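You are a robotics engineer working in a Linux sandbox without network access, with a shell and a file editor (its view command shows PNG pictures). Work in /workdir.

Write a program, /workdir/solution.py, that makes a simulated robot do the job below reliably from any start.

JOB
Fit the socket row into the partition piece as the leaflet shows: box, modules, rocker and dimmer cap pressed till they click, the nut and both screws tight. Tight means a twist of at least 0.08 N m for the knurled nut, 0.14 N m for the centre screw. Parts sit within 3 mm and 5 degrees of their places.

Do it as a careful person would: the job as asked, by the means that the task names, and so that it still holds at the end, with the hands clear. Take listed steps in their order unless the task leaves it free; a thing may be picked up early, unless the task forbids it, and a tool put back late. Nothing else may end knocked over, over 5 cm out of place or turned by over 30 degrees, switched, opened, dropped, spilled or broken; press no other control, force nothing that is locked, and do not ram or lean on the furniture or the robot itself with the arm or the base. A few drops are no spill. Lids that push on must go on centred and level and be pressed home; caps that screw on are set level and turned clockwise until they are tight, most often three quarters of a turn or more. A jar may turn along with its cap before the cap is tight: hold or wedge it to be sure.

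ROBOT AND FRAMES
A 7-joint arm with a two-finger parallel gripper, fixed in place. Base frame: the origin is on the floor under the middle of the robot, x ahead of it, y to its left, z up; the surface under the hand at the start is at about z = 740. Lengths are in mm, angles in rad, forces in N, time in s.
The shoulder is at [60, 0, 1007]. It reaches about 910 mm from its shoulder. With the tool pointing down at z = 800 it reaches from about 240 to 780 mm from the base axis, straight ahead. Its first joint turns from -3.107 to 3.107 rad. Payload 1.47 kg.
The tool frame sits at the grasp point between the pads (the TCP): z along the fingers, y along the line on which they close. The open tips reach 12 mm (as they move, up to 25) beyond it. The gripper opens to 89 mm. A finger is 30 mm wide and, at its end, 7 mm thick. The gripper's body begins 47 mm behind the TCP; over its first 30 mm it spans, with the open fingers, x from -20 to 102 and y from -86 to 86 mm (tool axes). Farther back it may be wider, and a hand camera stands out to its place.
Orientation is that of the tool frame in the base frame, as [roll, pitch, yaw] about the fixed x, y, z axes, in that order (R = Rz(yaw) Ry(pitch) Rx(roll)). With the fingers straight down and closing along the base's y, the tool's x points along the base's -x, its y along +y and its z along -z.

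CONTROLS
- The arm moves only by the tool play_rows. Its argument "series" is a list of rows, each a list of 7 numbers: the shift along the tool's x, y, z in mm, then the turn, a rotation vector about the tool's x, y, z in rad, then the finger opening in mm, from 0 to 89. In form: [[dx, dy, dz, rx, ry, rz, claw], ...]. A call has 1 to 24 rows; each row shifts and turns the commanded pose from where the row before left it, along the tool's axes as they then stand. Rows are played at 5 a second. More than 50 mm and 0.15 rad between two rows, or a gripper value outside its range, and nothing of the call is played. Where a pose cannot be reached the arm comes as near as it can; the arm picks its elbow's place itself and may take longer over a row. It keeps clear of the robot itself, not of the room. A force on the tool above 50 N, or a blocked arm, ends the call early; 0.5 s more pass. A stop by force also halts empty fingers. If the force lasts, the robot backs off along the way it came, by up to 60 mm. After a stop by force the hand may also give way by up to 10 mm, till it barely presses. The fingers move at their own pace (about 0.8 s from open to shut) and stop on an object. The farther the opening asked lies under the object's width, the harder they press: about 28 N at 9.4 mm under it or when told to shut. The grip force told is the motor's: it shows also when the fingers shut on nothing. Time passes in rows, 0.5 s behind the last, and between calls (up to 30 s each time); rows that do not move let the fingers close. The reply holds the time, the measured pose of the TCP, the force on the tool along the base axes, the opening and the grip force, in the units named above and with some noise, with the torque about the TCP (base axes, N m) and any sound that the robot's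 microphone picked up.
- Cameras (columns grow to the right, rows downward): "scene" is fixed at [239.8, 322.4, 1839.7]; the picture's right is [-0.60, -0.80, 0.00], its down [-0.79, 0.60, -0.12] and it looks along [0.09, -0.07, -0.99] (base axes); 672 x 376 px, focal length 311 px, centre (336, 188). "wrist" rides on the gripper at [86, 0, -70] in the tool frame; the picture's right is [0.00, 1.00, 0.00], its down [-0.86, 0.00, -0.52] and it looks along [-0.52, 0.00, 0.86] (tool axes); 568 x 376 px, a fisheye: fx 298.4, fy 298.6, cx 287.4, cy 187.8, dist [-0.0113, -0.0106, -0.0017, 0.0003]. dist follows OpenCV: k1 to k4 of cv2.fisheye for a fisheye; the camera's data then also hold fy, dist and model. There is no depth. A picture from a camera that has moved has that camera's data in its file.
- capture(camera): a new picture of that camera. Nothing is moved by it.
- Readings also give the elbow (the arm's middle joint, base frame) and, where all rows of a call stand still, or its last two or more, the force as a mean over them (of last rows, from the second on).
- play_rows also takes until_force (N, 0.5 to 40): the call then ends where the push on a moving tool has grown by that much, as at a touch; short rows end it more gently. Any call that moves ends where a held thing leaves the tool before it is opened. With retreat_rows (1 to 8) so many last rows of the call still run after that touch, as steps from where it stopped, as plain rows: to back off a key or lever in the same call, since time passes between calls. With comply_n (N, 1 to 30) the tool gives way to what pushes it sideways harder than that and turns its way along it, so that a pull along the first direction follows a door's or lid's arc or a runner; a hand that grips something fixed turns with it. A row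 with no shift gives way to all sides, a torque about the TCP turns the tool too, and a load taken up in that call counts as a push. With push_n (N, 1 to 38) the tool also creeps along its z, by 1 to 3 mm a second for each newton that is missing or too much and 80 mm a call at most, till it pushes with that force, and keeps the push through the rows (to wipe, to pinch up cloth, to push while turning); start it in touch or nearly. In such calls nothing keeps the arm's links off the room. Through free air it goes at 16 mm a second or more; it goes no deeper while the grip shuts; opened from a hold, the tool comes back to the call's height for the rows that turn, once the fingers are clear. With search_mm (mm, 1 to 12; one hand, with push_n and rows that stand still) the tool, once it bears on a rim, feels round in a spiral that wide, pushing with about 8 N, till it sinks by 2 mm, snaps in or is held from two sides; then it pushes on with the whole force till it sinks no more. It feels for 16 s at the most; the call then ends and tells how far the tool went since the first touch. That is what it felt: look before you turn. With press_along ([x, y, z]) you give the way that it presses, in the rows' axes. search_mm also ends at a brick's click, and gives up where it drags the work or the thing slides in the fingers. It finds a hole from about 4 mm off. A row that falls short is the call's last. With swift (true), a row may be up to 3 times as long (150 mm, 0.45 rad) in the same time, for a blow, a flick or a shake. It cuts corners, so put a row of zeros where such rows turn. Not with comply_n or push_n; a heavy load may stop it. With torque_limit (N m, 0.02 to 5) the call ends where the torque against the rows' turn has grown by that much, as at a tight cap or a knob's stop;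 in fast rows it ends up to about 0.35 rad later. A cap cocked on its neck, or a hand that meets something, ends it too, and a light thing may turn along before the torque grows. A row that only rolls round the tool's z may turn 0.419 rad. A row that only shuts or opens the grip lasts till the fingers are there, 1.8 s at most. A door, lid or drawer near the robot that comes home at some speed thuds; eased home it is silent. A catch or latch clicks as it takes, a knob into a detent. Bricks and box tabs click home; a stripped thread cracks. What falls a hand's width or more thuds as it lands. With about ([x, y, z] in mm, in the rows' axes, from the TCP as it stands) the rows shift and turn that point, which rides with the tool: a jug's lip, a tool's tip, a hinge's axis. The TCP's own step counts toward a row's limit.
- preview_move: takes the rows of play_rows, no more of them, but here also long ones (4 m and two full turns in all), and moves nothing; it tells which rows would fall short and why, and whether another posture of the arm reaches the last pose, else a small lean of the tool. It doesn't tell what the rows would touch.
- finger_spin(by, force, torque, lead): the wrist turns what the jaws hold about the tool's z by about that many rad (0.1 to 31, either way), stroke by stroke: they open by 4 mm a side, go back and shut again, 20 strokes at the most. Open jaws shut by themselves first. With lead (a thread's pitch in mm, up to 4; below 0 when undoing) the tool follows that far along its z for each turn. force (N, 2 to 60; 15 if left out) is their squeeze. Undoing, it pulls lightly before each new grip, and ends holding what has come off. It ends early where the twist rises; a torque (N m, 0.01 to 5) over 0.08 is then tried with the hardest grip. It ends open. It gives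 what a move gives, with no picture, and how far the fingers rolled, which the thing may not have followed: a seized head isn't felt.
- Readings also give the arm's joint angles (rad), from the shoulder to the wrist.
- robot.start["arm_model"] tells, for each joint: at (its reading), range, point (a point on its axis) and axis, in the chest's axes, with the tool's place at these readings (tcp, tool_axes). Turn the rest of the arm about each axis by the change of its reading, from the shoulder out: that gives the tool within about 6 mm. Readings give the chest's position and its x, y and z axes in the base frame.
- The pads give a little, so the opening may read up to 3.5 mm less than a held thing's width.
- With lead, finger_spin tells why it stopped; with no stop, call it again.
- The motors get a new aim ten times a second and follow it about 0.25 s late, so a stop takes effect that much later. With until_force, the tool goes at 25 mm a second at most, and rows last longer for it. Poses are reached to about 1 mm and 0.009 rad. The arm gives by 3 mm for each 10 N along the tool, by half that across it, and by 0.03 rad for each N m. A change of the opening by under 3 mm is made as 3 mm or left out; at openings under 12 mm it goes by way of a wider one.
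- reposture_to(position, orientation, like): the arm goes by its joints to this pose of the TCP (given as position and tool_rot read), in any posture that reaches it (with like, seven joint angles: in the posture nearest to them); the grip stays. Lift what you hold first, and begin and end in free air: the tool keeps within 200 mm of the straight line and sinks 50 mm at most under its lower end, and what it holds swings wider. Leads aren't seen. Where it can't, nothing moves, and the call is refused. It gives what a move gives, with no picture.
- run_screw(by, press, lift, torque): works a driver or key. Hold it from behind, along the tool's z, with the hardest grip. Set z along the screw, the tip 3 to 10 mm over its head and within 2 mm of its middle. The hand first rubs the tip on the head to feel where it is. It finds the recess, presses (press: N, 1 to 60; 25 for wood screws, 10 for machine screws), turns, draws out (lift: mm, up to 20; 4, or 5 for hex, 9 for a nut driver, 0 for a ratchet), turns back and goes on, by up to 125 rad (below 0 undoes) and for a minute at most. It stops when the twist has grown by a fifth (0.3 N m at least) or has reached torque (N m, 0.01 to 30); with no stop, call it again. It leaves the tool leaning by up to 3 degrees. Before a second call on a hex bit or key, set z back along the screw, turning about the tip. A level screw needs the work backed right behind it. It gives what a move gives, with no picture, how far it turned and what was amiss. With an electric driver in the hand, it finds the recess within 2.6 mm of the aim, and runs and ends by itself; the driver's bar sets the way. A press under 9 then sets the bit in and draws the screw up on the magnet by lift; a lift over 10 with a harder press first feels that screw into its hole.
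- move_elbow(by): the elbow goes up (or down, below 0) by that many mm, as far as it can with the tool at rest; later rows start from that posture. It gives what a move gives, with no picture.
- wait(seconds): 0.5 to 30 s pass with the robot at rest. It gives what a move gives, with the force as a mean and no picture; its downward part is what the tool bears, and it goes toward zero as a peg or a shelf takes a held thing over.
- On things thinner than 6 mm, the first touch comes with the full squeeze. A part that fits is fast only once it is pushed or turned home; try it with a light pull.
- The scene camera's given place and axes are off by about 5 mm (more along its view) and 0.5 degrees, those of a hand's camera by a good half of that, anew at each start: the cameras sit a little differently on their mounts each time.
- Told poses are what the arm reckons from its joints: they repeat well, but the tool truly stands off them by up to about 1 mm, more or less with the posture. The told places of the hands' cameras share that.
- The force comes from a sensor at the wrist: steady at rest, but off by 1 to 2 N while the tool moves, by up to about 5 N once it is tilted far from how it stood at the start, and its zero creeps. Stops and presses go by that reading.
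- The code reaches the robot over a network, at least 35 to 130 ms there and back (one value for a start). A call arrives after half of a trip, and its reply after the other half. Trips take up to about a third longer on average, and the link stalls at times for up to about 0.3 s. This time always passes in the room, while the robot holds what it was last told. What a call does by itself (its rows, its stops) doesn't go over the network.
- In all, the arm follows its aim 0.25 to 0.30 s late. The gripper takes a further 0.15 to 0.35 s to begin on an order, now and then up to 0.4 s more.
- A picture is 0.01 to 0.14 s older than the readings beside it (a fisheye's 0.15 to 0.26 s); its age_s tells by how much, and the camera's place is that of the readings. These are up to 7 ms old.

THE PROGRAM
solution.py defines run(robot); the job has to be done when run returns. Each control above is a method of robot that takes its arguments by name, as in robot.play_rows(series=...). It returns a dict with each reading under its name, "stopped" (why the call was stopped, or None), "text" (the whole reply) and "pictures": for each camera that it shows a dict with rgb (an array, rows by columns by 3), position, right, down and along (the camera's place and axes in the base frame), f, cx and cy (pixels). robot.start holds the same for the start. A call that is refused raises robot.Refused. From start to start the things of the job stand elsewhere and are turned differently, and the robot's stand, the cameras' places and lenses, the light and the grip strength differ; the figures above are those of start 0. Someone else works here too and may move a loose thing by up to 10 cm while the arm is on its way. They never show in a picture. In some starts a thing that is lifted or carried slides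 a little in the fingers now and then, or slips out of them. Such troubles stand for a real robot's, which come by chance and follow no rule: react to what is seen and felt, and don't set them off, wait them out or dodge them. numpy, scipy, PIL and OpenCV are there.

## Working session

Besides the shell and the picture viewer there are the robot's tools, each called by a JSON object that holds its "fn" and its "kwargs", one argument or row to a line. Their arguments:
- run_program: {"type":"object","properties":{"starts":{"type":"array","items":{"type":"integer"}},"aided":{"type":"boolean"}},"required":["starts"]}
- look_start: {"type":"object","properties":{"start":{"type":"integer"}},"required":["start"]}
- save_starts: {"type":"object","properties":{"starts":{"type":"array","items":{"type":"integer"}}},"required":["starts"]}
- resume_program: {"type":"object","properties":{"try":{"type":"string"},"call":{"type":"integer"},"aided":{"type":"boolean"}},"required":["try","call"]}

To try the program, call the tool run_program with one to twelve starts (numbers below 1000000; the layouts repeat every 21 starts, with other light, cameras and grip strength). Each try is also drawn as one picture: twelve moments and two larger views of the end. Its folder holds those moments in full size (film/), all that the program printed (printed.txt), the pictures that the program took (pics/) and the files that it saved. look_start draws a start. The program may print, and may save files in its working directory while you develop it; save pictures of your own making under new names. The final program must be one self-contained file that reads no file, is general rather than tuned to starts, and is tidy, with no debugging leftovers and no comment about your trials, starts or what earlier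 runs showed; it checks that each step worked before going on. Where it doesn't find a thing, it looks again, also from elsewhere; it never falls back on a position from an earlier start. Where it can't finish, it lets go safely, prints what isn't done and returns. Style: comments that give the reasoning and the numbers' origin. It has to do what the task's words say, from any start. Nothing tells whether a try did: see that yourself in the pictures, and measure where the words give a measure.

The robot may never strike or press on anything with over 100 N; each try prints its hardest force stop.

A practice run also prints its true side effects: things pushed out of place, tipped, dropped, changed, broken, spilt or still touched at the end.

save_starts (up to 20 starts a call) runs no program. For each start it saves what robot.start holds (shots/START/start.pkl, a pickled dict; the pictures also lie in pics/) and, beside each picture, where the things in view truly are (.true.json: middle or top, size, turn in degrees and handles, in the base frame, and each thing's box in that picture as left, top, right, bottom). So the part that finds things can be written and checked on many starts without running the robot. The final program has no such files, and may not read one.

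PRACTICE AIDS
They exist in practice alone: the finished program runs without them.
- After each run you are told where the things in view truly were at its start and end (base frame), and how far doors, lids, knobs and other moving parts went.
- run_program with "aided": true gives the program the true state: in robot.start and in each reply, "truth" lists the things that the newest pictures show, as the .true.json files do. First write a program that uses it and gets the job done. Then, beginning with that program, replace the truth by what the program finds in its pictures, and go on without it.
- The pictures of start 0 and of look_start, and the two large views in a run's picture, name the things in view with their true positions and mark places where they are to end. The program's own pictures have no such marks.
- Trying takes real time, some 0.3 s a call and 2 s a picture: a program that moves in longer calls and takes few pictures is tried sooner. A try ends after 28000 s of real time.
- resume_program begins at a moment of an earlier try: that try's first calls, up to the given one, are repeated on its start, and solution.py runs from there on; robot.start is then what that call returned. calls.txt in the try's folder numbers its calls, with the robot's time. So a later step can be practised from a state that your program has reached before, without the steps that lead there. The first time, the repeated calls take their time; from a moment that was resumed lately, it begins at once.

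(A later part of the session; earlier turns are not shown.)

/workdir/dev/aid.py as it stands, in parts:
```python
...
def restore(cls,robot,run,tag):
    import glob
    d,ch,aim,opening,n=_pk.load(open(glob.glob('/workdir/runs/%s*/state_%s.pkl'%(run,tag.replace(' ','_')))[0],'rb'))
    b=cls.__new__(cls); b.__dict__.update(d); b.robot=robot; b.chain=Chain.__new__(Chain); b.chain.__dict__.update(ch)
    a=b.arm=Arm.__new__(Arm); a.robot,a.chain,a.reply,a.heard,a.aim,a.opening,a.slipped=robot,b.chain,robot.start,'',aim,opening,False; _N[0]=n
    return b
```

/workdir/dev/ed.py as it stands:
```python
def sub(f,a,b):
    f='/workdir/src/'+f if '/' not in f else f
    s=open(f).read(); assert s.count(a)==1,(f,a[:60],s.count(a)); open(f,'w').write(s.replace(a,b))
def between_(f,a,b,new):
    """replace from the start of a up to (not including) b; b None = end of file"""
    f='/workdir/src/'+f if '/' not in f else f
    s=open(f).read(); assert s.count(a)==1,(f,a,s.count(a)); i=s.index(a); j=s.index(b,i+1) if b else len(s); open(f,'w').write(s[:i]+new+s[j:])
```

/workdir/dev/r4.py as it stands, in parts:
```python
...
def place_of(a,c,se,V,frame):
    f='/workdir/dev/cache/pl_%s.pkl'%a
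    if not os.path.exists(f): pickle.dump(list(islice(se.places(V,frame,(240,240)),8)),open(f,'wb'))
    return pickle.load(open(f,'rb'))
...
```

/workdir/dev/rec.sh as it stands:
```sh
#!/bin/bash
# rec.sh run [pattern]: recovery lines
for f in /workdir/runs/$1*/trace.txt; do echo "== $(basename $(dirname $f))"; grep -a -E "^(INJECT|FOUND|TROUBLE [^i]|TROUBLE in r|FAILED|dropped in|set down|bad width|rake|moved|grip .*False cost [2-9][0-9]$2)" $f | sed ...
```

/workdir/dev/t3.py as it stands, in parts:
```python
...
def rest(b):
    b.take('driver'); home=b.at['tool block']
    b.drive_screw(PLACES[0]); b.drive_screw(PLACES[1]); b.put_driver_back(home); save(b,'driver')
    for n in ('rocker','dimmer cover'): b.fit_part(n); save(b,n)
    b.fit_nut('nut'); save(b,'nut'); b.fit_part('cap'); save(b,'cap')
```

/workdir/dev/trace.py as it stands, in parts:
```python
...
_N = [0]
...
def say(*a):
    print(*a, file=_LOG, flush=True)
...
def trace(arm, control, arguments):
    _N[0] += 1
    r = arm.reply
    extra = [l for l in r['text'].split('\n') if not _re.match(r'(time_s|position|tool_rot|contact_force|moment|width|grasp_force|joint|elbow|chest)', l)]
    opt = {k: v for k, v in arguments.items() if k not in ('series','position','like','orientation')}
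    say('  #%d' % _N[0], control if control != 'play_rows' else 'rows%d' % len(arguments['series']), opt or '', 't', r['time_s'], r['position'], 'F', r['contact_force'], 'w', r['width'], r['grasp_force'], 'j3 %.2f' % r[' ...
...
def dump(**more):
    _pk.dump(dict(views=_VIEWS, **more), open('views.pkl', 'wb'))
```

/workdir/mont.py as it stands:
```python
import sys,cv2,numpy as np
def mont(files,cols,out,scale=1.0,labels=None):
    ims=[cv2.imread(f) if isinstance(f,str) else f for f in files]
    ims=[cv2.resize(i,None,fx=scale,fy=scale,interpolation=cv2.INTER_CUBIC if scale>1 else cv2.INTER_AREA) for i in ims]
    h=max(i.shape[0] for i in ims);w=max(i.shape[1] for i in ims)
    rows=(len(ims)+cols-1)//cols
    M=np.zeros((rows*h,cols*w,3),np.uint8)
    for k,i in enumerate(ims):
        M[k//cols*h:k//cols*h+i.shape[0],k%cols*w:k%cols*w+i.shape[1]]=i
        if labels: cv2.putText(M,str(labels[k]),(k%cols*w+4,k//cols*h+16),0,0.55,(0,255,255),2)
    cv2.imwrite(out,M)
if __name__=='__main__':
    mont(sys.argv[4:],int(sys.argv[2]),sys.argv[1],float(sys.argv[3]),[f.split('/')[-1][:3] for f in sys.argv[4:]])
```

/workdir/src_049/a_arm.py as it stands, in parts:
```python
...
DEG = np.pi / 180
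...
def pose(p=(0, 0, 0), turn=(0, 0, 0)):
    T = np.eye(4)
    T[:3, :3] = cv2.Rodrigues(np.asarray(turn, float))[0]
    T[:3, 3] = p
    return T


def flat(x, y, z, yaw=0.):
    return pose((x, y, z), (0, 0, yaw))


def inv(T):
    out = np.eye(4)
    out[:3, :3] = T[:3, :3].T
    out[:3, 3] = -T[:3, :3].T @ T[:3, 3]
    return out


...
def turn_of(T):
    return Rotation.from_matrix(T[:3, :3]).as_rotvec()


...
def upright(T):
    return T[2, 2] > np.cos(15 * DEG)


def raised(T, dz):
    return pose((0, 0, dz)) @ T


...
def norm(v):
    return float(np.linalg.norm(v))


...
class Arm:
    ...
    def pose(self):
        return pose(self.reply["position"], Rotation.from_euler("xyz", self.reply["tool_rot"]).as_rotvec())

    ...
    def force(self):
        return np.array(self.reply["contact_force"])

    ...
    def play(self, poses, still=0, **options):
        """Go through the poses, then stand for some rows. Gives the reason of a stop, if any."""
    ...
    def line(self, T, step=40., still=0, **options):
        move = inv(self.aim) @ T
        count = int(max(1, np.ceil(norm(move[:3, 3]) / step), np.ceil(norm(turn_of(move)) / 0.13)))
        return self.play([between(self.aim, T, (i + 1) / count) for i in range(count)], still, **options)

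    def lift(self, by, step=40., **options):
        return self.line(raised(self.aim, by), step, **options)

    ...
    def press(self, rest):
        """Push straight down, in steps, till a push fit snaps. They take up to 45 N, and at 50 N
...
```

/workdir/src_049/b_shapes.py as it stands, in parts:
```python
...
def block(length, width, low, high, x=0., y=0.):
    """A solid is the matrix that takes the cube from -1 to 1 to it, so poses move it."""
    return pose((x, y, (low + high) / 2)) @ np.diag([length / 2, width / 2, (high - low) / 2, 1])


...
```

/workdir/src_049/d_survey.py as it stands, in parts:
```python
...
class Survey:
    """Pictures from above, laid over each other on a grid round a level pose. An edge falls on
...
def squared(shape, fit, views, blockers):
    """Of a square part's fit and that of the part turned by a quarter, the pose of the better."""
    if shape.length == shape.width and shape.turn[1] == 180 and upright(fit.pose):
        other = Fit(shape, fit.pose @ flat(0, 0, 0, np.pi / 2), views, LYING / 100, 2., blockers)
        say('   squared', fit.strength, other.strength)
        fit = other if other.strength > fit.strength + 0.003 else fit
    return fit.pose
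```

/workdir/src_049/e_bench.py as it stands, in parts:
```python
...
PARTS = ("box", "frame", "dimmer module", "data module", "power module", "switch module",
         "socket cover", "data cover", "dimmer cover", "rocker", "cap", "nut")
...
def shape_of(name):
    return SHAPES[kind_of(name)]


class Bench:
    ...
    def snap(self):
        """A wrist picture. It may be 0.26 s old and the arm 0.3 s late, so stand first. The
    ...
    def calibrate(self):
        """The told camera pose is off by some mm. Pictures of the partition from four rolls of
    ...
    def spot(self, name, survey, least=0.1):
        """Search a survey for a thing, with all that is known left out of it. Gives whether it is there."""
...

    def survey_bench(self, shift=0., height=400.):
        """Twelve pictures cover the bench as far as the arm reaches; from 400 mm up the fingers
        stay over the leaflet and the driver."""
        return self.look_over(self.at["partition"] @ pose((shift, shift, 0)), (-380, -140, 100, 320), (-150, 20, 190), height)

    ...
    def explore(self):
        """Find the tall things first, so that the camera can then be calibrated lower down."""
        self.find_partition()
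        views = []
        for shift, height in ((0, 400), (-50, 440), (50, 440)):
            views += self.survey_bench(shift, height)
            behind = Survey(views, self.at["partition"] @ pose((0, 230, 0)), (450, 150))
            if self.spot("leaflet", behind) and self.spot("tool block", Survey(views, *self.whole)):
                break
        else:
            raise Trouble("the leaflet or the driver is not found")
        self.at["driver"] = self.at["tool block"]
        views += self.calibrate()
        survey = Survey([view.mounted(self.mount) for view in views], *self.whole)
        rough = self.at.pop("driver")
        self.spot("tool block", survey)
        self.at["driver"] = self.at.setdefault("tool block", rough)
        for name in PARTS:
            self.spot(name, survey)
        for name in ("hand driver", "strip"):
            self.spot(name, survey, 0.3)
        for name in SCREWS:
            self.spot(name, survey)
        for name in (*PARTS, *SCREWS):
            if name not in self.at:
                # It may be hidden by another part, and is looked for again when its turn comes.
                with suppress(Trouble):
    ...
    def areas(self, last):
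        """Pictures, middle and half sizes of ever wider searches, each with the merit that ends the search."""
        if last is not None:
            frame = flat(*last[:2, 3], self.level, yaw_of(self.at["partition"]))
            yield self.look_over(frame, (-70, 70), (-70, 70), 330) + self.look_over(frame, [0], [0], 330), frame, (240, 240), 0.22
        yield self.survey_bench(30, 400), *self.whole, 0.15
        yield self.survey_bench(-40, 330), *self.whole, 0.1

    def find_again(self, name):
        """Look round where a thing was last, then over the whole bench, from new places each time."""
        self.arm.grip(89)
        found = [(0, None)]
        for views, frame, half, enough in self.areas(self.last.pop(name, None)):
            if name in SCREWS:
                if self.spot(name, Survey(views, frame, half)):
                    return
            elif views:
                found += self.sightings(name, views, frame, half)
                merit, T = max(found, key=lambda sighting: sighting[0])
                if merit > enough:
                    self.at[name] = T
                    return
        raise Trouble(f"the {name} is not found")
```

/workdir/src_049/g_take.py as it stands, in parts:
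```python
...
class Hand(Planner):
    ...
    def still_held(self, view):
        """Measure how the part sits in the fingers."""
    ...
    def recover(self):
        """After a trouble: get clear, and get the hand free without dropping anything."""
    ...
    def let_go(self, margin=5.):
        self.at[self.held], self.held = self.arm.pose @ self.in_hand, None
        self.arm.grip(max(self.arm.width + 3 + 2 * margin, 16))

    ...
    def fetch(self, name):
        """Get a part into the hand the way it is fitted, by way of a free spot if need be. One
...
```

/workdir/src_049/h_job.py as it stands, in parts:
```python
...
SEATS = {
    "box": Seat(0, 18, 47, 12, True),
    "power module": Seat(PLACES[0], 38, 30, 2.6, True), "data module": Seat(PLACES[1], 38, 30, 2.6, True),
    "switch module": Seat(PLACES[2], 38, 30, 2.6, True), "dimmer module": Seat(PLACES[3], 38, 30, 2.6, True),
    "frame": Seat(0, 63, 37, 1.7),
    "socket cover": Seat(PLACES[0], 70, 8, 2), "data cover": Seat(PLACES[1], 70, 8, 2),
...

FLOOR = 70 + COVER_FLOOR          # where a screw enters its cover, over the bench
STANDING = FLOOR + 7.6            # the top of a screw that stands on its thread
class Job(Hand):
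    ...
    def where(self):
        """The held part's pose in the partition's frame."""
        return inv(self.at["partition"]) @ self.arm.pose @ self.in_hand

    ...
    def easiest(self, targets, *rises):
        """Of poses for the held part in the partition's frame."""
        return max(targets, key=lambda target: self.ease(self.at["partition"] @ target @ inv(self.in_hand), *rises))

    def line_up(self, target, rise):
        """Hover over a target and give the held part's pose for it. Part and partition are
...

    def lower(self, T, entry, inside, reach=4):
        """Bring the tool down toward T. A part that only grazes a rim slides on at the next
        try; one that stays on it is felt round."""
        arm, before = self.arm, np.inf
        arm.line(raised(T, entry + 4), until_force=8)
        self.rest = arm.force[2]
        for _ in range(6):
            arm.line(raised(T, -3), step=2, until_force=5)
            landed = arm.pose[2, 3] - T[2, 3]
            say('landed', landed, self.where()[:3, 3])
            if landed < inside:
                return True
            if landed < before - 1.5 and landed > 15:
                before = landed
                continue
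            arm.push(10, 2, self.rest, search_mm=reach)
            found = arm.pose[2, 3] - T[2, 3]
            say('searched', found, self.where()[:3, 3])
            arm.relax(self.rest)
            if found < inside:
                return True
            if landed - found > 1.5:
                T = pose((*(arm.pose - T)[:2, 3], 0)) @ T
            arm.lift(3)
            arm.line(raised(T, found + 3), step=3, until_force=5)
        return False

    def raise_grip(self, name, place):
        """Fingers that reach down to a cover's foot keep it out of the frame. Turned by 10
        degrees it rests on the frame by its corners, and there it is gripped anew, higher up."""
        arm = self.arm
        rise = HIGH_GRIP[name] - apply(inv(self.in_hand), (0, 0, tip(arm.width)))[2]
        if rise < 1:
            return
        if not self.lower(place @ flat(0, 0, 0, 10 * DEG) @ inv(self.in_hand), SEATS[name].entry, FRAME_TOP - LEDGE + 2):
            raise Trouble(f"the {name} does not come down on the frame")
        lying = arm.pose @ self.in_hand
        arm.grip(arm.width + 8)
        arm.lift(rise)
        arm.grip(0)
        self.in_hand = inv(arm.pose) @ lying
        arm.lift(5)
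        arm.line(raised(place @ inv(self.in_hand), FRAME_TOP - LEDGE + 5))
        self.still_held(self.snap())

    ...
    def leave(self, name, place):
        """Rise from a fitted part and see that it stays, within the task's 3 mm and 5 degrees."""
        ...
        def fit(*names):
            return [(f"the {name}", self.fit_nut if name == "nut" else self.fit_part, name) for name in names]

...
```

```bash
cd /workdir && n=$(grep -a -n -m1 "^socket cover off" runs/049_start55/trace.txt | cut -d: -f1); sed -n "$((n-52)),$((n+1))p" runs/049_start55/trace.txt | sed -E 's/([0-9]\.[0-9][0-9])[0-9]+/\1/g; s/ +/ /g; s/j3 \S+//; s/.press_along[^]]*\],//' | cut -c1-170; f=$(sed -n "$((n-1))p" runs/049_start55/trace.txt | awk '{print $2}'); python3 - <<EOF
import cv2,sys,glob
sys.path.insert(0,'/workdir')
from mont import mont
F=sorted(glob.glob('/workdir/runs/049_start55/fit*socket_cover.jpg'))
print([f[-22:-17] for f in F])
mont([cv2.imread(f)[100:600,250:900] for f in (F[-2],F[-1])],2,'v/a.png',0.8)
EOF
```

```text
 #349 reposture_to t 586.3 [386.5, 453.5, 885.9] F [-0.1, -0.4, 0.7] w 54.7 27.7  
 #350 rows1 t 587.1 [386.7, 453.4, 885.8] F [-0.1, -0.4, 0.6] w 54.7 27.9  
 #351 capture 65 socket cover
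 fit 102 ['socket cover'] [387.13 453.63 863.32] [ -0.05 -0.09 -44.63] share 0.94 n 119 str 0.59
in hand [ 0.37 0.11 22.48] [-0.19 -0.18 89.83]
 fit 103 ['partition'] [463. 378.44 740.09] [ -0.01 -0.02 -44.93] share 1.00 n 90 str 0.75
 #352 rows2 {'until_force': 8} t 589.6 [386.8, 453.6, 844.6] F [0.1, -0.4, 0.6] w 54.7 27.6  
 #353 rows8 {'until_force': 5} t 591.6 [387.2, 453.6, 837.7] F [-0.3, -0.5, 1.4] w 54.7 27.8  stopped in row 7: FORCE
landed 5.17 [-106.61 0.43 75.12]
 #354 rows3 t 593.1 [387.2, 453.6, 837.7] F [-0.3, -0.4, 0.6] w 62.4 0.0  
 #355 rows1 t 593.9 [387.2, 453.5, 844.7] F [-0.1, -0.3, 0.6] w 62.4 0.1  
 #356 rows3 t 596.0 [387.1, 453.4, 844.5] F [-0.1, -0.3, 0.7] w 54.7 28.1  
 #357 rows1 t 596.8 [387.0, 453.4, 849.4] F [-0.2, -0.3, 0.5] w 54.7 27.9  
 #358 rows2 t 597.8 [387.7, 452.8, 848.9] F [-0.4, -0.3, 0.4] w 54.7 26.4  
 #359 rows1 t 598.5 [387.8, 452.7, 848.8] F [-0.4, -0.3, 0.6] w 54.7 26.6  
 #360 capture 66 socket cover
 fit 104 ['socket cover'] [388.34 453.14 818.99] [ -0.08 0.03 -44.44] share 0.58 n 118 str 0.38
 fit 105 ['socket cover'] [387.98 452.86 818.53] [ -0.09 0.11 -44.46] share 0.57 n 118 str 0.38
 fit 106 ['socket cover'] [387.91 452.45 812.31] [ 3.14 -1.35 -44.72] share 0.18 n 117 str 0.08
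 fit 107 ['socket cover'] [388.97 453.68 810.52] [ -3.27 1.35 -44.7 ] share 0.19 n 119 str 0.10
 fit 108 ['socket cover'] [387.78 453.33 806.06] [ 0.01 -0.01 -44.75] share 0.14 n 120 str 0.08
 fit 109 ['socket cover'] [382.31 446.47 818.93] [ -0.43 0.16 -44.73] share 0.11 n 118 str 0.07
 fit 110 ['socket cover'] [395.55 460.55 819.91] [ 2.19 -0.97 -44.71] share 0.22 n 126 str 0.11
 fit 111 ['socket cover'] [377.43 442.62 818.46] [ 0.85 -0.41 -44.78] share 0.12 n 123 str 0.06
 fit 112 ['socket cover'] [399.41 464.68 821.24] [ -0.77 0.34 -44.71] share 0.13 n 130 str 0.06
in hand [ 0.69 0.06 29.81] [-0.05 -0.08 89.53]
 #361 rows1 {'until_force': 8} t 599.6 [387.4, 452.7, 848.9] F [-0.2, -0.2, 0.5] w 54.7 26.3  
 #362 rows6 {'until_force': 5} t 601.2 [387.7, 453.0, 845.6] F [-0.2, -0.4, 1.2] w 54.7 25.9  stopped in row 5: FORCE
landed 5.74 [-105.78 0.62 75.69]
 #363 rows2 {'push_n': 10,  'search_mm': 4} t 618.4 [387.4, 453.0, 840.6] F [-1.0, 5.2, 9.6] w 54.7 26.9  | the tool went since the first touch: [-0.7, -0.4, -4.9]
searched 0.74 [-105.9 0.46 70.69]
 #364 rows2 t 619.4 [387.5, 453.1, 840.8] F [0.5, 7.2, 1.3] w 54.7 26.8  
 #365 rows2 t 620.4 [387.5, 453.0, 840.8] F [-0.2, 6.5, 2.6] w 54.7 26.6  
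 #366 rows2 t 621.3 [387.5, 453.0, 840.7] F [-0.2, 6.5, 2.6] w 54.7 26.4  
 #367 rows1 t 622.1 [387.5, 453.0, 840.7] F [-0.3, 6.5, 2.6] w 54.7 26.7  
 #368 capture 67 socket cover
 fit 113 ['socket cover'] [388.07 453.29 810.72] [ -0.18 -0.08 -48.99] share 0.63 n 118 str 0.41
 fit 114 ['socket cover'] [387.85 453.11 810.48] [ -0.29 0.04 -49.03] share 0.62 n 118 str 0.41
 fit 115 ['socket cover'] [387.57 452.8 804.06] [ -2.3 0.85 -49.19] share 0.25 n 118 str 0.13
 fit 116 ['socket cover'] [389.1 454.02 801.73] [ -1.3 0.41 -49.25] share 0.20 n 119 str 0.11
 fit 117 ['socket cover'] [387.34 452.89 796.57] [ 0.28 -0.36 -49.3 ] share 0.18 n 120 str 0.10
 fit 118 ['socket cover'] [382.53 447.55 812.82] [ -1.63 0.59 -49.22] share 0.16 n 117 str 0.11
 fit 119 ['socket cover'] [395.36 460.53 812.01] [ 2.63 -1.39 -48.99] share 0.22 n 124 str 0.13
 fit 120 ['socket cover'] [376.13 443.62 809.43] [ 0.95 -0.56 -49.12] share 0.22 n 125 str 0.12
 fit 121 ['socket cover'] [400.88 463.73 811.26] [ 0.22 -0.3 -49.14] share 0.12 n 129 str 0.06
in hand [ 0.68 0.04 29.98] [ 0.04 -0.06 89.27]
 #369 rows3 t 624.4 [387.5, 453.0, 840.7] F [0.0, -0.3, 0.6] w 63.9 0.1  
 #370 rows3 t 625.6 [387.9, 449.9, 927.5] F [-0.4, -0.4, 0.1] w 63.9 0.0  
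 #371 rows3 t 627.2 [389.3, 450.5, 927.7] F [-0.1, -0.5, 0.6] w 88.7 0.0  | heard: thud
 #372 rows1 t 627.9 [389.3, 450.5, 927.7] F [-0.1, -0.5, 0.8] w 88.7 0.1  
 #373 capture 68 None
 fit 122 ['socket cover'] [389.1 452.53 809.09] [ 0.01 -0.34 -45.34] share 0.40 n 137 str 0.30
socket cover off its place [ 1.89 0.27 -0.96] [ 0.13 -0.28 -0.42] 0.40
== saved the socket cover at call 373
['it100', 'it101', 'it102', 'it104', 'it105', 'it106', 'it107', 'it108', 'it109', 'it110', 'it111', 'it112', 'it113', 'it114', 'it115', 'it116', 'it117', 'it118', 'it119', 'it120', 'it121', 'it122']
```

View /workdir/v/a.png

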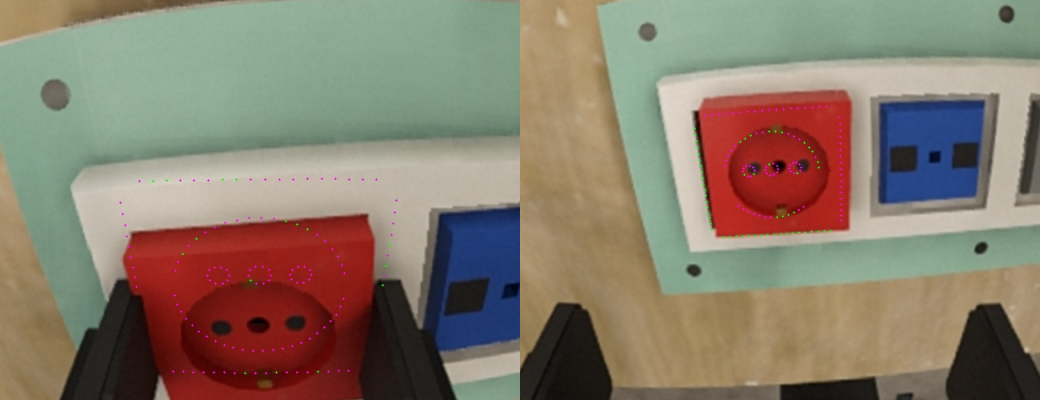

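```bash
cd /workdir && cat > /tmp/s.py <<'EOF'
import glob,re,numpy as np
X={'socket cover':-106.5,'data cover':-35.5,'rocker':35.5,'dimmer cover':106.5}
for n in X:
  out=[]
  for f in sorted(glob.glob('/workdir/runs/049*/trace.txt')):
    L=open(f,errors='ignore').read().split('\n'); name=None; ev=[]
    for i,l in enumerate(L):
        m=re.search(r'capture \d+ (.*)',l)
        if m and m.group(1)!='None': name=m.group(1)
        if name==n and re.match('landed|searched',l):
            v=[float(x) for x in re.findall(r'-?\d+\.?\d*(?:e-?\d+)?',l)]
            ev.append('%s%.0f(%+.1f,%+.1f)'%('S'*(l[0]=='s'),v[0],v[1]-X[n],v[2]))
    if ev: out.append(f.split('/')[3][-2:]+' '+' '.join(ev[1:4]))
  print(n,' | '.join(out))
EOF
python3 /tmp/s.py; grep -a -h "^frame off" runs/049*/trace.txt | sed -E 's/([0-9]\.[0-9][0-9])[0-9]+/\1/g; s/ +/ /g; s/frame off its place//' | tr '\n' ';'
```

```text
socket cover 54 -0(+0.1,+0.3) | 55 6(+0.7,+0.6) S1(+0.6,+0.5) | 56  | 57 5(-0.5,-0.8) S0(-0.5,+0.3) | 58 5(+0.2,+0.3) S0(+0.1,+0.2) | 59 -0(+0.0,+0.5) | 60 5(+0.7,-0.2) S-0(-0.0,-0.9) | 61 -0(-0.0,+0.3) | 63 5(+0.5,+0.6) S1(-0.5,+0.5) | 64 -0(+0.0,+0.8) | 65 5(-0.4,+0.1) S-0(-0.3,+0.0) | 66 5(+0.8,-0.4) S-0(+0.5,+0.0)
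data cover 54 -0(+0.0,+1.0) | 55 5(-0.7,+0.7) S-0(+0.3,-0.2) | 56 0(-0.2,+0.3) | 57 5(+0.1,+0.9) S0(-0.7,+0.1) | 58 5(-0.9,+0.6) S-0(+0.3,+0.1) | 59 5(-0.6,-0.4) S0(-0.5,+0.2) | 60 -0(+0.1,+0.2) | 61 5(+1.5,-0.1) S0(-0.6,-0.0) | 63 -0(+0.8,-0.0) | 64 -0(+0.3,+0.4) | 65 S-0(-0.5,-0.3) | 66 5(-0.5,-0.4) S0(+0.5,+0.6)
rocker 56 4(-0.2,+0.2) S4(-2.3,-8.3) 4(-3.0,-1.4) | 57 4(-0.2,+0.3) S2(-1.4,+0.6) | 58 5(-0.2,+0.6) S1(+0.2,-0.8) | 59 5(+0.0,-0.1) S2(-0.0,+0.6) | 60 4(-0.8,+1.4) S4(-8.8,-4.1) 3(-0.3,-0.5) | 61 5(-0.7,+0.3) S1(-0.6,-0.3) | 64 S-0(-3.1,-0.5) | 65 5(+0.1,+0.6) S1(-2.2,+0.5) | 66 5(+1.3,+0.2) S-0(-1.3,+0.1) 5(+1.2,+0.7)
dimmer cover 56 1(-0.2,-0.9) | 57 5(+0.5,+0.1) S2(+0.0,+0.4) | 58 2(-0.3,+0.3) | 59 5(+0.5,-0.8) S2(-0.4,+0.9) | 60 5(+0.4,+0.8) S2(+0.3,+1.4) | 61 S0(-0.5,-0.3) | 64 5(-0.6,-0.2) S2(+0.0,-1.1) | 65 5(-0.9,+0.3) S2(-0.4,+0.5) | 66 5(+0.2,+0.1) S2(-0.2,-1.0)
 [0.14 0.6 0.41] [ 0.15 -0.31 0.03] 0.82; [ 0.32 0.65 -0.17] [ 0.16 -0.14 0.02] 0.95; [-0.17 -0.15 0.37] [0.09 0.28 0.12] 0.90; [0.52 0.59 0.6 ] [-0.01 -0.27 0.13] 0.92; [0.19 0.67 0.22] [ 0.06 -0.28 0.12] 0.83; [0.47 0.33 0.28] [ 0.09 -0.26 0.01] 0.84; [ 0.17 0.36 -0.01] [ 0.14 -0.15 0.14] 0.99; [-0.02 0.3 0.03] [-0.09 -0.03 -0.09] 0.93; [ 0.47 -0.18 0.31] [ 0.1 -0.24 0.1 ] 0.87; [ 0.07 -0.17 0.16] [-0.02 -0.17 0.04] 0.96; [ 0.31 0.61 -0. ] [-0.09 -0.31 0.03] 0.85; [ 0.16 -0.49 0.41] [-0.03 -0.34 -0.12] 0.98;
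```

```bash
cd /workdir && for s in 59 60; do n=$(grep -a -n -m1 "^rocker off" runs/049_start$s/trace.txt | cut -d: -f1); m=$(head -$n runs/049_start$s/trace.txt | grep -a -n "fit .*partition" | tail -1 | cut -d: -f1);  sed -n "$m,${n}p" runs/049_start$s/trace.txt | grep -a -v -E "share 0\.[0-5]" | sed -E 's/([0-9]\.[0-9][0-9])[0-9]+/\1/g; s/ +/ /g; s/j3 \S+//; s/.press_along[^]]*\],//; s/ t [0-9.]+//; s/stopped in row//; s/.until_force.://' | cut -c1-150; done
```

```text
 fit 197 ['partition'] [428.05 343.55 739.75] [ 0.01 -0.02 -44.92] share 1.00 n 120 str 0.65
 #563 rows2 { 8} [452.4, 317.6, 845.7] F [0.3, 0.2, 0.8] w 54.9 27.5  
 #564 rows9 { 5} [453.1, 318.8, 837.6] F [0.3, 0.1, 1.4] w 54.9 28.4   7: FORCE
landed 5.12 [35.25 0.56 75.08]
 #565 rows3 [453.1, 318.8, 837.6] F [0.2, 0.1, 1.1] w 63.3 0.1  
 #566 rows1 [452.7, 318.6, 844.4] F [0.2, 0.0, 0.8] w 63.3 0.1  
 #567 rows3 [452.7, 318.5, 844.5] F [0.2, -0.1, 1.0] w 55.3 28.4  
 #568 rows1 [452.7, 318.4, 848.6] F [0.2, 0.0, 0.8] w 55.3 27.9  
 #569 rows2 [452.1, 317.8, 849.1] F [0.1, -0.3, 0.9] w 55.3 27.8  
 #570 rows1 [452.2, 317.7, 849.2] F [0.1, -0.3, 0.9] w 55.3 27.3  
 #571 capture 89 rocker
 fit 198 ['rocker'] [453.09 318.24 819.83] [ -0.3 0.03 -45.14] share 0.71 n 62 str 0.46
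 fit 199 ['rocker'] [453.21 318.33 819.97] [ -0.5 0.11 -45.09] share 0.71 n 62 str 0.46
in hand [ 1.07 0.2 29.37] [-0.13 -0.14 90.23]
 #572 rows1 { 8} [452.2, 317.8, 849.2] F [0.2, -0.2, 0.9] w 55.3 28.0  
 #573 rows7 { 5} [452.3, 317.7, 844.5] F [0.2, 0.0, 1.6] w 55.3 28.0   5: FORCE
landed 5.37 [35.54 -0.08 75.32]
 #574 rows2 {'push_n': 10,  'search_mm': 4} [452.4, 318.0, 841.4] F [-0.3, -0.2, 2.8] w 55.3 27.9  | the tool went since the first touch: [-0.5, -0.1,
searched 2.27 [35.45 0.61 72.24]
 #575 rows1 [452.4, 318.0, 841.4] F [-0.1, 0.1, 2.3] w 55.3 27.6  
 #576 capture 90 rocker
 fit 207 ['rocker'] [453.73 318.5 812.03] [ 0.14 -0.27 -44.79] share 0.71 n 62 str 0.44
 fit 208 ['rocker'] [453.47 318.28 811.74] [ -0.2 -0.12 -44.8 ] share 0.70 n 63 str 0.43
in hand [ 0.97 0.49 29.38] [-0.31 -0.32 90.11]
 #577 rows3 [453.0, 318.6, 841.3] F [-2.3, -1.8, 10.2] w 55.3 28.1  
 #578 rows3 [453.2, 318.5, 841.2] F [-5.2, -3.4, 18.6] w 55.3 27.9  
 #579 rows3 [453.0, 318.5, 840.8] F [-5.2, -4.3, 25.7] w 55.3 27.8  
 #580 rows3 [452.6, 318.0, 839.2] F [-6.3, -5.8, 30.7] w 54.9 28.2  heard: snap
 #581 rows7 [452.6, 318.0, 839.2] F [-2.1, -1.9, 7.9] w 54.9 27.9  
 #582 rows3 [452.6, 317.9, 839.2] F [0.0, 0.2, 1.0] w 64.0 0.0  
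 #583 rows3 [451.0, 317.7, 926.6] F [0.2, -0.4, 1.3] w 64.0 0.0  
 #584 rows3 [451.4, 316.9, 925.8] F [0.2, 0.1, 1.0] w 88.9 0.1  
 #585 rows1 [451.4, 316.9, 925.8] F [0.3, -0.1, 0.9] w 88.9 0.1  
 #586 capture 91 None
 fit 216 ['rocker'] [453.92 319.29 811.21] [ -0.19 0.09 -44.88] share 0.84 n 90 str 0.52
rocker off its place [-0.03 1.11 1.45] [-0.22 0.03 0.04] 0.84
 fit 219 ['partition'] [ 343.34 -357.07 739.67] [ 0.01 0. -135.36] share 1.00 n 119 str 0.74
 #531 rows2 { 8} [318.2, -382.8, 847.6] F [-0.4, -0.2, -0.3] w 54.8 28.0  
 #532 rows9 { 5} [318.4, -382.8, 837.9] F [-1.0, 0.1, 0.4] w 54.8 27.8   8: FORCE
landed 4.30 [35.46 0.51 74.27]
 #533 rows3 [318.4, -382.8, 837.9] F [-1.2, 0.0, -0.7] w 63.2 0.1  
 #534 rows1 [318.4, -382.6, 843.2] F [-0.7, -0.6, -0.4] w 63.2 0.0  
 #535 rows3 [318.4, -382.6, 843.3] F [-1.0, -0.4, 0.0] w 54.8 27.7  
 #536 rows1 [318.4, -382.6, 848.3] F [-0.8, -0.2, -0.7] w 54.8 27.3  
 #537 rows2 [319.2, -382.4, 849.4] F [-1.1, 0.0, -0.8] w 54.8 27.6  
 #538 rows1 [319.1, -382.4, 849.3] F [-1.0, 0.0, -0.5] w 54.8 27.1  
 #539 capture 87 rocker
 fit 220 ['rocker'] [ 318.55 -382.41 819.92] [ 0.04 0.18 -135.82] share 0.81 n 63 str 0.57
 fit 221 ['rocker'] [ 318.57 -381.87 818.92] [ -1.32 3.31 -135.52] share 0.71 n 62 str 0.53
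in hand [-0.33 0.5 29.37] [-0.1 0.09 90.56]
 #540 rows1 { 8} [318.8, -381.5, 849.2] F [-0.9, -0.2, -0.3] w 54.8 27.3  
 #541 rows7 { 5} [319.4, -382.0, 843.0] F [-1.1, -0.4, 0.4] w 54.8 27.8   7: FORCE
landed 3.95 [34.68 1.37 73.92]
 #542 rows2 {'push_n': 10,  'search_mm': 4} [321.4, -372.3, 842.7] F [-2.1, 2.8, 11.2] w 54.8 27.6  | the tool went since the first touch: [1.9, 10.3,
searched 3.65 [26.74 -4.1 73.63]
 #543 rows2 [319.7, -370.3, 843.4] F [-1.1, -0.1, -0.3] w 54.8 27.6  
 #544 rows1 [319.6, -370.8, 847.1] F [-1.1, -0.3, -0.1] w 54.8 27.6  
 #545 rows4 { 5} [317.3, -381.0, 845.8] F [-0.8, -0.2, -0.2] w 54.8 27.4  
 #546 rows5 { 5} [317.8, -381.2, 842.5] F [-0.8, 0.0, 0.2] w 54.8 27.5   5: FORCE
landed 3.45 [35.2 -0.45 73.42]
 #547 rows2 {'push_n': 10,  'search_mm': 4} [317.3, -381.1, 838.8] F [-4.4, -2.1, 5.1] w 54.8 27.4  | the tool went since the first touch: [-0.3, 0.1,
searched -0.24 [35.49 -1.04 69.72]
 #548 rows2 [317.2, -380.7, 839.8] F [-3.2, -3.2, -0.5] w 54.8 27.7  
 #549 rows2 [316.9, -380.7, 841.0] F [-2.1, -4.9, -0.6] w 54.8 27.7  
 #550 rows2 [317.0, -380.8, 841.1] F [-2.4, -3.5, -0.5] w 54.8 27.3  
 #551 rows1 [317.0, -380.8, 841.1] F [-2.5, -3.7, -0.6] w 54.8 27.3  
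 #552 capture 88 rocker
 fit 229 ['rocker'] [ 316.08 -380.15 811.52] [ -0.04 0.08 -135.27] share 0.83 n 60 str 0.55
 fit 230 ['rocker'] [ 316.63 -380.3 811.28] [ -1.14 2.59 -135.06] share 0.77 n 62 str 0.52
in hand [-1.03 0.23 29.59] [ 0. 0.16 90.58]
 #553 rows3 [317.1, -380.9, 839.1] F [-3.8, -2.3, 3.7] w 54.8 27.6  
 #554 rows3 [317.2, -381.2, 839.0] F [-4.2, 0.2, 12.3] w 54.8 27.7  
 #555 rows3 [317.1, -381.4, 838.9] F [-4.9, 3.1, 21.0] w 54.8 27.8  
 #556 rows3 [317.1, -381.4, 838.7] F [-6.1, 4.0, 29.3] w 54.8 28.1  
 #557 rows3 [316.9, -381.1, 837.1] F [-6.5, 6.5, 36.1] w 54.8 28.2  heard: snap
 #558 rows8 [316.9, -381.1, 837.1] F [-3.1, -4.4, 3.5] w 54.8 27.5  
 #559 rows3 [316.9, -381.1, 837.1] F [-0.5, -0.4, -0.2] w 64.0 0.2  
 #560 rows3 [317.5, -378.8, 924.3] F [-0.7, -0.4, 0.0] w 64.0 0.1  
 #561 rows3 [317.6, -379.1, 924.5] F [-0.9, -0.4, 0.1] w 88.8 0.2  
 #562 rows1 [317.6, -379.1, 924.5] F [-0.7, -0.5, 0.3] w 88.8 0.1  
 #563 capture 89 None
 fit 238 ['rocker'] [ 318. -382.22 809.66] [ 0.56 -0.67 -135.09] share 1.00 n 90 str 0.70
rocker off its place [ 0.2 0.09 -0.01] [0.65 0.2 0.26] 1.0
```

```bash
cd /workdir && cat dev/t6.py; grep -a "== saved" runs/049_start59/trace.txt | tr '\n' ';'; echo; grep -a "== saved" runs/049_start60/trace.txt | tr '\n' ';'; for s in 56 61; do dev/rec.sh 049_start$s; done
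```

```text
def run(robot):
  try:
    b=restore(Job,robot,'033_start31','nut')
    b.fit_part('cap'); save(b,'cap')
  finally: dump()
== saved finding the parts at call 64;== saved clearing the opening at call 64;== saved the box at call 98;== saved the power module at call 128;== saved the data module at call 158;== saved the switch module at call 187;== saved the dimmer module at call 237;== saved the frame at call 282;== saved the socket cover at call 315;== saved the data cover at call 370;== saved the data cover's screw at call 415;== saved the socket cover's screw at call 462;== saved tightening the screws at call 524;== saved the rocker at call 586;== saved the dimmer cover at call 620;== saved the nut at call 648;== saved the cap at call 676;
== saved finding the parts at call 81;== saved clearing the opening at call 102;== saved the box at call 130;== saved the power module at call 158;== saved the data module at call 207;== saved the switch module at call 236;== saved the dimmer module at call 266;== saved the frame at call 311;== saved the socket cover at call 345;== saved the data cover at call 378;== saved the data cover's screw at call 403;== saved the socket cover's screw at call 430;== saved tightening the screws at call 490;== saved the rocker at call 563;== saved the dimmer cover at call 600;== saved the nut at call 628;== saved the cap at call 655;== 049_start56
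TROUBLE a thing slipped out of the fingers
set down 0.3 roll 0.0 lean 0.4
TROUBLE a thing slipped out of the fingers
grip driver lean 30.5  42 False cost 24.5
moved? cap 0.2
grip driver lean 30.4  42 False cost 24.9
TROUBLE a thing slipped out of the fingers
grip driver lean 29.3  42 False cost 22.2
set down 1.0 roll 0.0 lean 12.4
TROUBLE a thing slipped out of the fingers
set down 0.3 roll 0.0 lean 0.4
== 049_start61
grip power module lean 24.0  46.0 False cost 26.1
grip power module lean 11.9  46.0 False cost 24.0
TROUBLE a thing slipped out of the fingers
grip power module lean 41.2  38 False cost 47.9
moved? dimmer module 0.2
grip power module lean 41.2  38 False cost 45.9
set down 3.2 roll 65.0 lean 54.7
grip power module lean 1.7  70 False cost 21.6
set down -0.0 roll 0.0 lean 60.6
TROUBLE a thing slipped out of the fingers
grip switch module lean 0.0  46.0 False cost 28.2
set down 0.4 roll 0.0 lean 0.0
set down 0.1 roll 0.0 lean 0.2
set down -1.1 roll 0.0 lean 11.9
set down 0.2 roll 0.0 lean 12.4
set down 0.3 roll 0.0 lean 35.8
```

```bash
cd /workdir && cat > /tmp/e.py <<'EOF'
import sys; sys.path.insert(0,'/workdir/dev')
from ed import *
between_('h_job.py','    def lower(self','    def raise_grip','''    def lower(self, T, entry, inside):
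        """Bring the tool down toward T, rubbing round wherever the part lands on a rim."""
        arm = self.arm
        arm.line(raised(T, entry + 4), until_force=8)
        self.rest = arm.force[2]
        for _ in range(4):
            arm.line(raised(T, -3), step=2, until_force=5)
            say('landed', arm.pose[2, 3] - T[2, 3], self.where()[:3, 3])
            if arm.pose[2, 3] < T[2, 3] + inside:
                return True
            if not self.rub(pose(arm.aim[:3, 3], turn_of(T))):
                break
            T = pose((*(arm.aim - T)[:2, 3], 0)) @ T
        return False

    def rub(self, start):
        """Rub a part over a rim with about 4 N till it sinks in. It goes round in widening circles
        and wobbles, so that a corner dips into the opening, is caught there and guides the rest."""
        arm, shape, top = self.arm, shape_of(self.held), self.arm.pose[2, 3]
        foot = start @ self.in_hand
        rims = np.array([shape.width, shape.length, shape.length]).clip(55) / 2
        for turn in range(RUBS):
            rows = []
            for angle in 2 * np.pi * (turn + np.arange(1, 9) / 8):
                radius, low = 0.3 + 0.05 * angle, 0.37 * angle
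                wobble = WOB * np.array([-np.sin(low), np.cos(low), 0.5 * np.sin(1.7 * angle)]) / rims
                rows.append(foot @ pose((radius * np.cos(angle), radius * np.sin(angle), -2.5), wobble) @ inv(self.in_hand))
            arm.play(rows)
            sunk = top - (arm.pose @ self.in_hand)[2, 3] + (start - foot)[2, 3] * -1
            say('rubbed', turn, sunk, arm.force)
            if sunk > 1.2:
                break
        arm.line(pose(arm.pose[:3, 3] + 0.1 * arm.force * (1, 1, 0), turn_of(start)), still=1)
        return sunk > 1.2

''')
sub('h_job.py','''            sunk = top - (arm.pose @ self.in_hand)[2, 3] + (start - foot)[2, 3] * -1
''','''            sunk = top - (arm.pose @ self.in_hand)[2, 3]
''')
sub('h_job.py','''shape_of(self.held), self.arm.pose[2, 3]
''','''shape_of(self.held), (self.arm.pose @ self.in_hand)[2, 3]
''')
sub('h_job.py','FLOOR = 70','RUBS, WOB = 6, 0.7\nFLOOR = 70')
sub('d_survey.py','''    if shape.length == shape.width and shape.turn[1] == 180 and upright(fit.pose):''','''    if shape.length == shape.width > 50 and shape.turn[1] == 180 and upright(fit.pose):''')
sub('d_survey.py','''Of a square part's fit and that of the part turned by a quarter''','''Of a module's or cover's fit and that of it turned by a quarter''')
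between_('e_bench.py','''        rough = self.at.pop("driver")''','''        for name in PARTS:
            self.spot(name, survey)''','''        self.spot_driver(survey)
''')
sub('e_bench.py','''            if self.spot("leaflet", behind) and self.spot("tool block", Survey(views, *self.whole)):''','''            if self.spot("leaflet", behind) and self.spot_driver(Survey(views, *self.whole)):''')
sub('e_bench.py','''        self.at["driver"] = self.at["tool block"]
        views += self.calibrate()''','''        views += self.calibrate()''')
sub('e_bench.py','''    def survey_bench(self''','''    def spot_driver(self, survey):
        """Search a survey for the driver as it stands in its block. If it is not there, both stay as they were known."""
        known = {name: self.at.pop(name) for name in ("driver", "tool block") if name in self.at}
        found = self.spot("tool block", survey)
        self.at.update({"driver": self.at["tool block"]} if found else known)
        return found

    def survey_bench(self''')
sub('e_bench.py','''        found = [(0, None)]
        for views, frame, half, enough in self.areas(self.last.pop(name, None)):''','''        found, last = [(0, None)], self.last.pop(name, None)
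        # If the driver still stands somewhere, lower looks would knock it over.
        if name == "driver" and self.spot_driver(Survey(self.survey_bench(), *self.whole)):
            return
        for views, frame, half, enough in self.areas(last):''')
EOF
python3 /tmp/e.py; cat > dev/t12.py <<'EOF'
# rub test: repeated insertions with deliberate offsets
def trials(b,name,n,rng):
    arm,seat=b.arm,SEATS[name]; b.fetch(name)
    target=b.easiest([seat.pose@flat(0,0,0,t*DEG) for t in (0,180)],-3,seat.entry+45)
    place=b.line_up(target,seat.entry+45); b.raise_grip(name,place); out=[]
    for k in range(n):
        d=rng.uniform(-1,1,3)*(AMP,AMP,0.6)
        T=place@flat(d[0],d[1],0,d[2]*DEG)@inv(b.in_hand)
        arm.line(raised(T,9),step=3); c0=_N[0]
        ok=b.lower(T,5,seat.inside); w=b.where()
        out.append('(%+.1f,%+.1f,%+.1f)%s%d z%.1f F%.0f'%(*d,'' if ok else 'FAIL',_N[0]-c0-2,w[2,3]-70,norm(arm.force[:2])))
        arm.lift(9-(w[2,3]-70),step=2); b.still_held(b.snap())
    print(name,' '.join(out),'in hand',b.in_hand[:3,3])
    T=place@inv(b.in_hand); arm.line(raised(T,9),step=3); b.lower(T,5,seat.inside)
    if seat.clicks: arm.press(b.rest)
    b.let_go(3); b.leave(name,place)
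def run(robot):
  try:
    b=restore(Job,robot,RUN,'the frame'); rng=np.random.default_rng(1); b.outline=None
    for name in ('socket cover','data cover','rocker','dimmer cover'):
        try: trials(b,name,8,rng)
        except Trouble as e: print(name,e); b.recover()
  finally: dump()
EOF
echo "RUN='049_start59'; AMP=1." > /tmp/cfg.py; ./build.sh /tmp/cfg.py dev/t12.py
```

```text
(no output)
```

{"fn": "resume_program", "kwargs": {
  "try": "049_start59",
  "call": 282,
  "aided": true
}}

```text
start 59: the program ran to its end; ended at 1208 s after 538 calls; force stops 1, the hardest at 58 N; side effects: none; picture: runs/050_start59/film.png
truly, at the start (base frame, mm): four-way frame middle [236.0, 515.0, 746.0], turned 44.0 degrees; socket cover middle [52.0, 493.0, 747.0], turned 130.0 degrees; data cover middle [279.0, 695.0, 747.0], turned -60.0 degrees; dimmer cover middle [135.0, 544.0, 744.0], turned -23.0 degrees; cavity box middle [277.0, 243.0, 765.0], turned -43.0 degrees; power module middle [554.0, 113.0, 759.0], turned -36.0 degrees; data module middle [559.0, -42.0, 759.0], turned 7.0 degrees; switch module middle [649.0, 61.0, 759.0], turned -123.0 degrees; dimmer module middle [822.0, 276.0, 770.0], turned -64.0 degrees; switch rocker middle [393.0, 719.0, 747.0], turned -74.0 degrees; knurled nut middle [729.0, 114.0, 744.0], turned -137.0 degrees; dimmer cap middle [629.0, 259.0, 751.0], turned -120.0 degrees; socket row leaflet middle [654.0, 530.0, 873.0], turned -40.0 degrees; electric cross screwdriver middle [188.0, 724.0, 899.0], turned 45.0 degrees
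truly, at the end (base frame, mm): four-way frame middle [428.0, 343.0, 809.0], turned -45.0 degrees; socket cover middle [353.0, 418.0, 817.0], turned 135.0 degrees; data cover middle [403.0, 368.0, 817.0], turned 135.0 degrees; dimmer cover middle [503.0, 267.0, 815.0], turned -46.0 degrees; dimmer module middle [503.0, 268.0, 808.0], turned 134.0 degrees; switch rocker middle [453.0, 318.0, 819.0], turned 134.0 degrees; knurled nut middle [729.0, 114.0, 744.0], turned -137.0 degrees; dimmer cap middle [629.0, 259.0, 751.0], turned -120.0 degrees; centre screw middle [494.0, 457.0, 744.0], turned 92.0 degrees; centre screw middle [441.0, 119.0, 744.0], turned 8.0 degrees; socket row leaflet middle [654.0, 530.0, 873.0], turned -40.0 degrees
truly, parts that move: way bar (green end pushed in: it drives in; red: o slides from -5 (shut) to 5 (open) mm: 5 at the start, 5 to 5 on the way, 5 at the end; electric cross screwdriver shaft turns from 0 (shut) to 360 (open) degrees: -0 at the start, -0 to -0 on the way, -0 at the end
socket cover (+0.0,+0.9,-0.4)4 z-0.1 F0 (+0.9,-0.4,-0.1)8 z0.1 F0 (+0.7,-0.2,+0.1)0 z-0.0 F1 (-0.9,+0.5,+0.0)3 z0.2 F1 (-0.3,+0.6,-0.2)5 z0.4 F0 (-0.1,-0.7,-0.1)3 z0.4 F0 (-0.6,-0.5,+0.3)6 z0.4 F1 (-0.4,-0.0,+0.6)7 z0.6 F3 in hand [ 0.69  0.18 29.93]
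data cover (+0.9,+0.4,+0.0)4 z-0.1 F1 (-0.4,-0.7,+0.6)5 z-0.0 F1 (+0.0,-0.8,+0.1)0 z-0.2 F0 (+0.6,+0.2,+0.5)6 z-0.2 F1 (-0.9,+0.1,-0.0)7 z-0.1 F2 (-0.9,+0.3,+0.4)7 z0.0 F1 (+0.2,-0.5,+0.4)3 z0.1 F1 (+0.0,+0.0,+0.3)3 z0.0 F0 in hand [-0.14  0.21 29.42]
rocker (-0.7,+0.6,+0.2)4 z1.8 F1 (+0.6,-0.6,+0.4)FAIL7 z5.2 F1 (-0.6,-0.8,+0.4)6 z2.1 F0 (+0.7,+0.8,-0.0)7 z1.9 F1 (-0.5,-1.0,+0.2)FAIL7 z5.5 F0 (+0.4,+0.7,-0.3)7 z2.3 F1 (-0.6,+0.3,+0.4)3 z2.2 F0 (+0.9,-0.7,-0.0)FAIL7 z5.7 F0 in hand [ 1.67 -0.79 28.9 ]
rocker the rocker does not click
dimmer cover (+0.8,-0.2,+0.1)FAIL7 z6.0 F1 (-1.0,+0.3,+0.5)0 z1.7 F1 (+0.7,+0.8,+0.2)3 z1.5 F0 (-0.5,+0.5,-0.3)3 z1.8 F0 (+0.7,-0.9,+0.4)6 z1.7 F0 (-0.7,-0.2,-0.2)3 z1.8 F0 (+0.4,-0.6,-0.1)7 z1.5 F1 (-1.0,-0.5,-0.1)0 z1.6 F1 in hand [-0.74  0.22 25.52]
```

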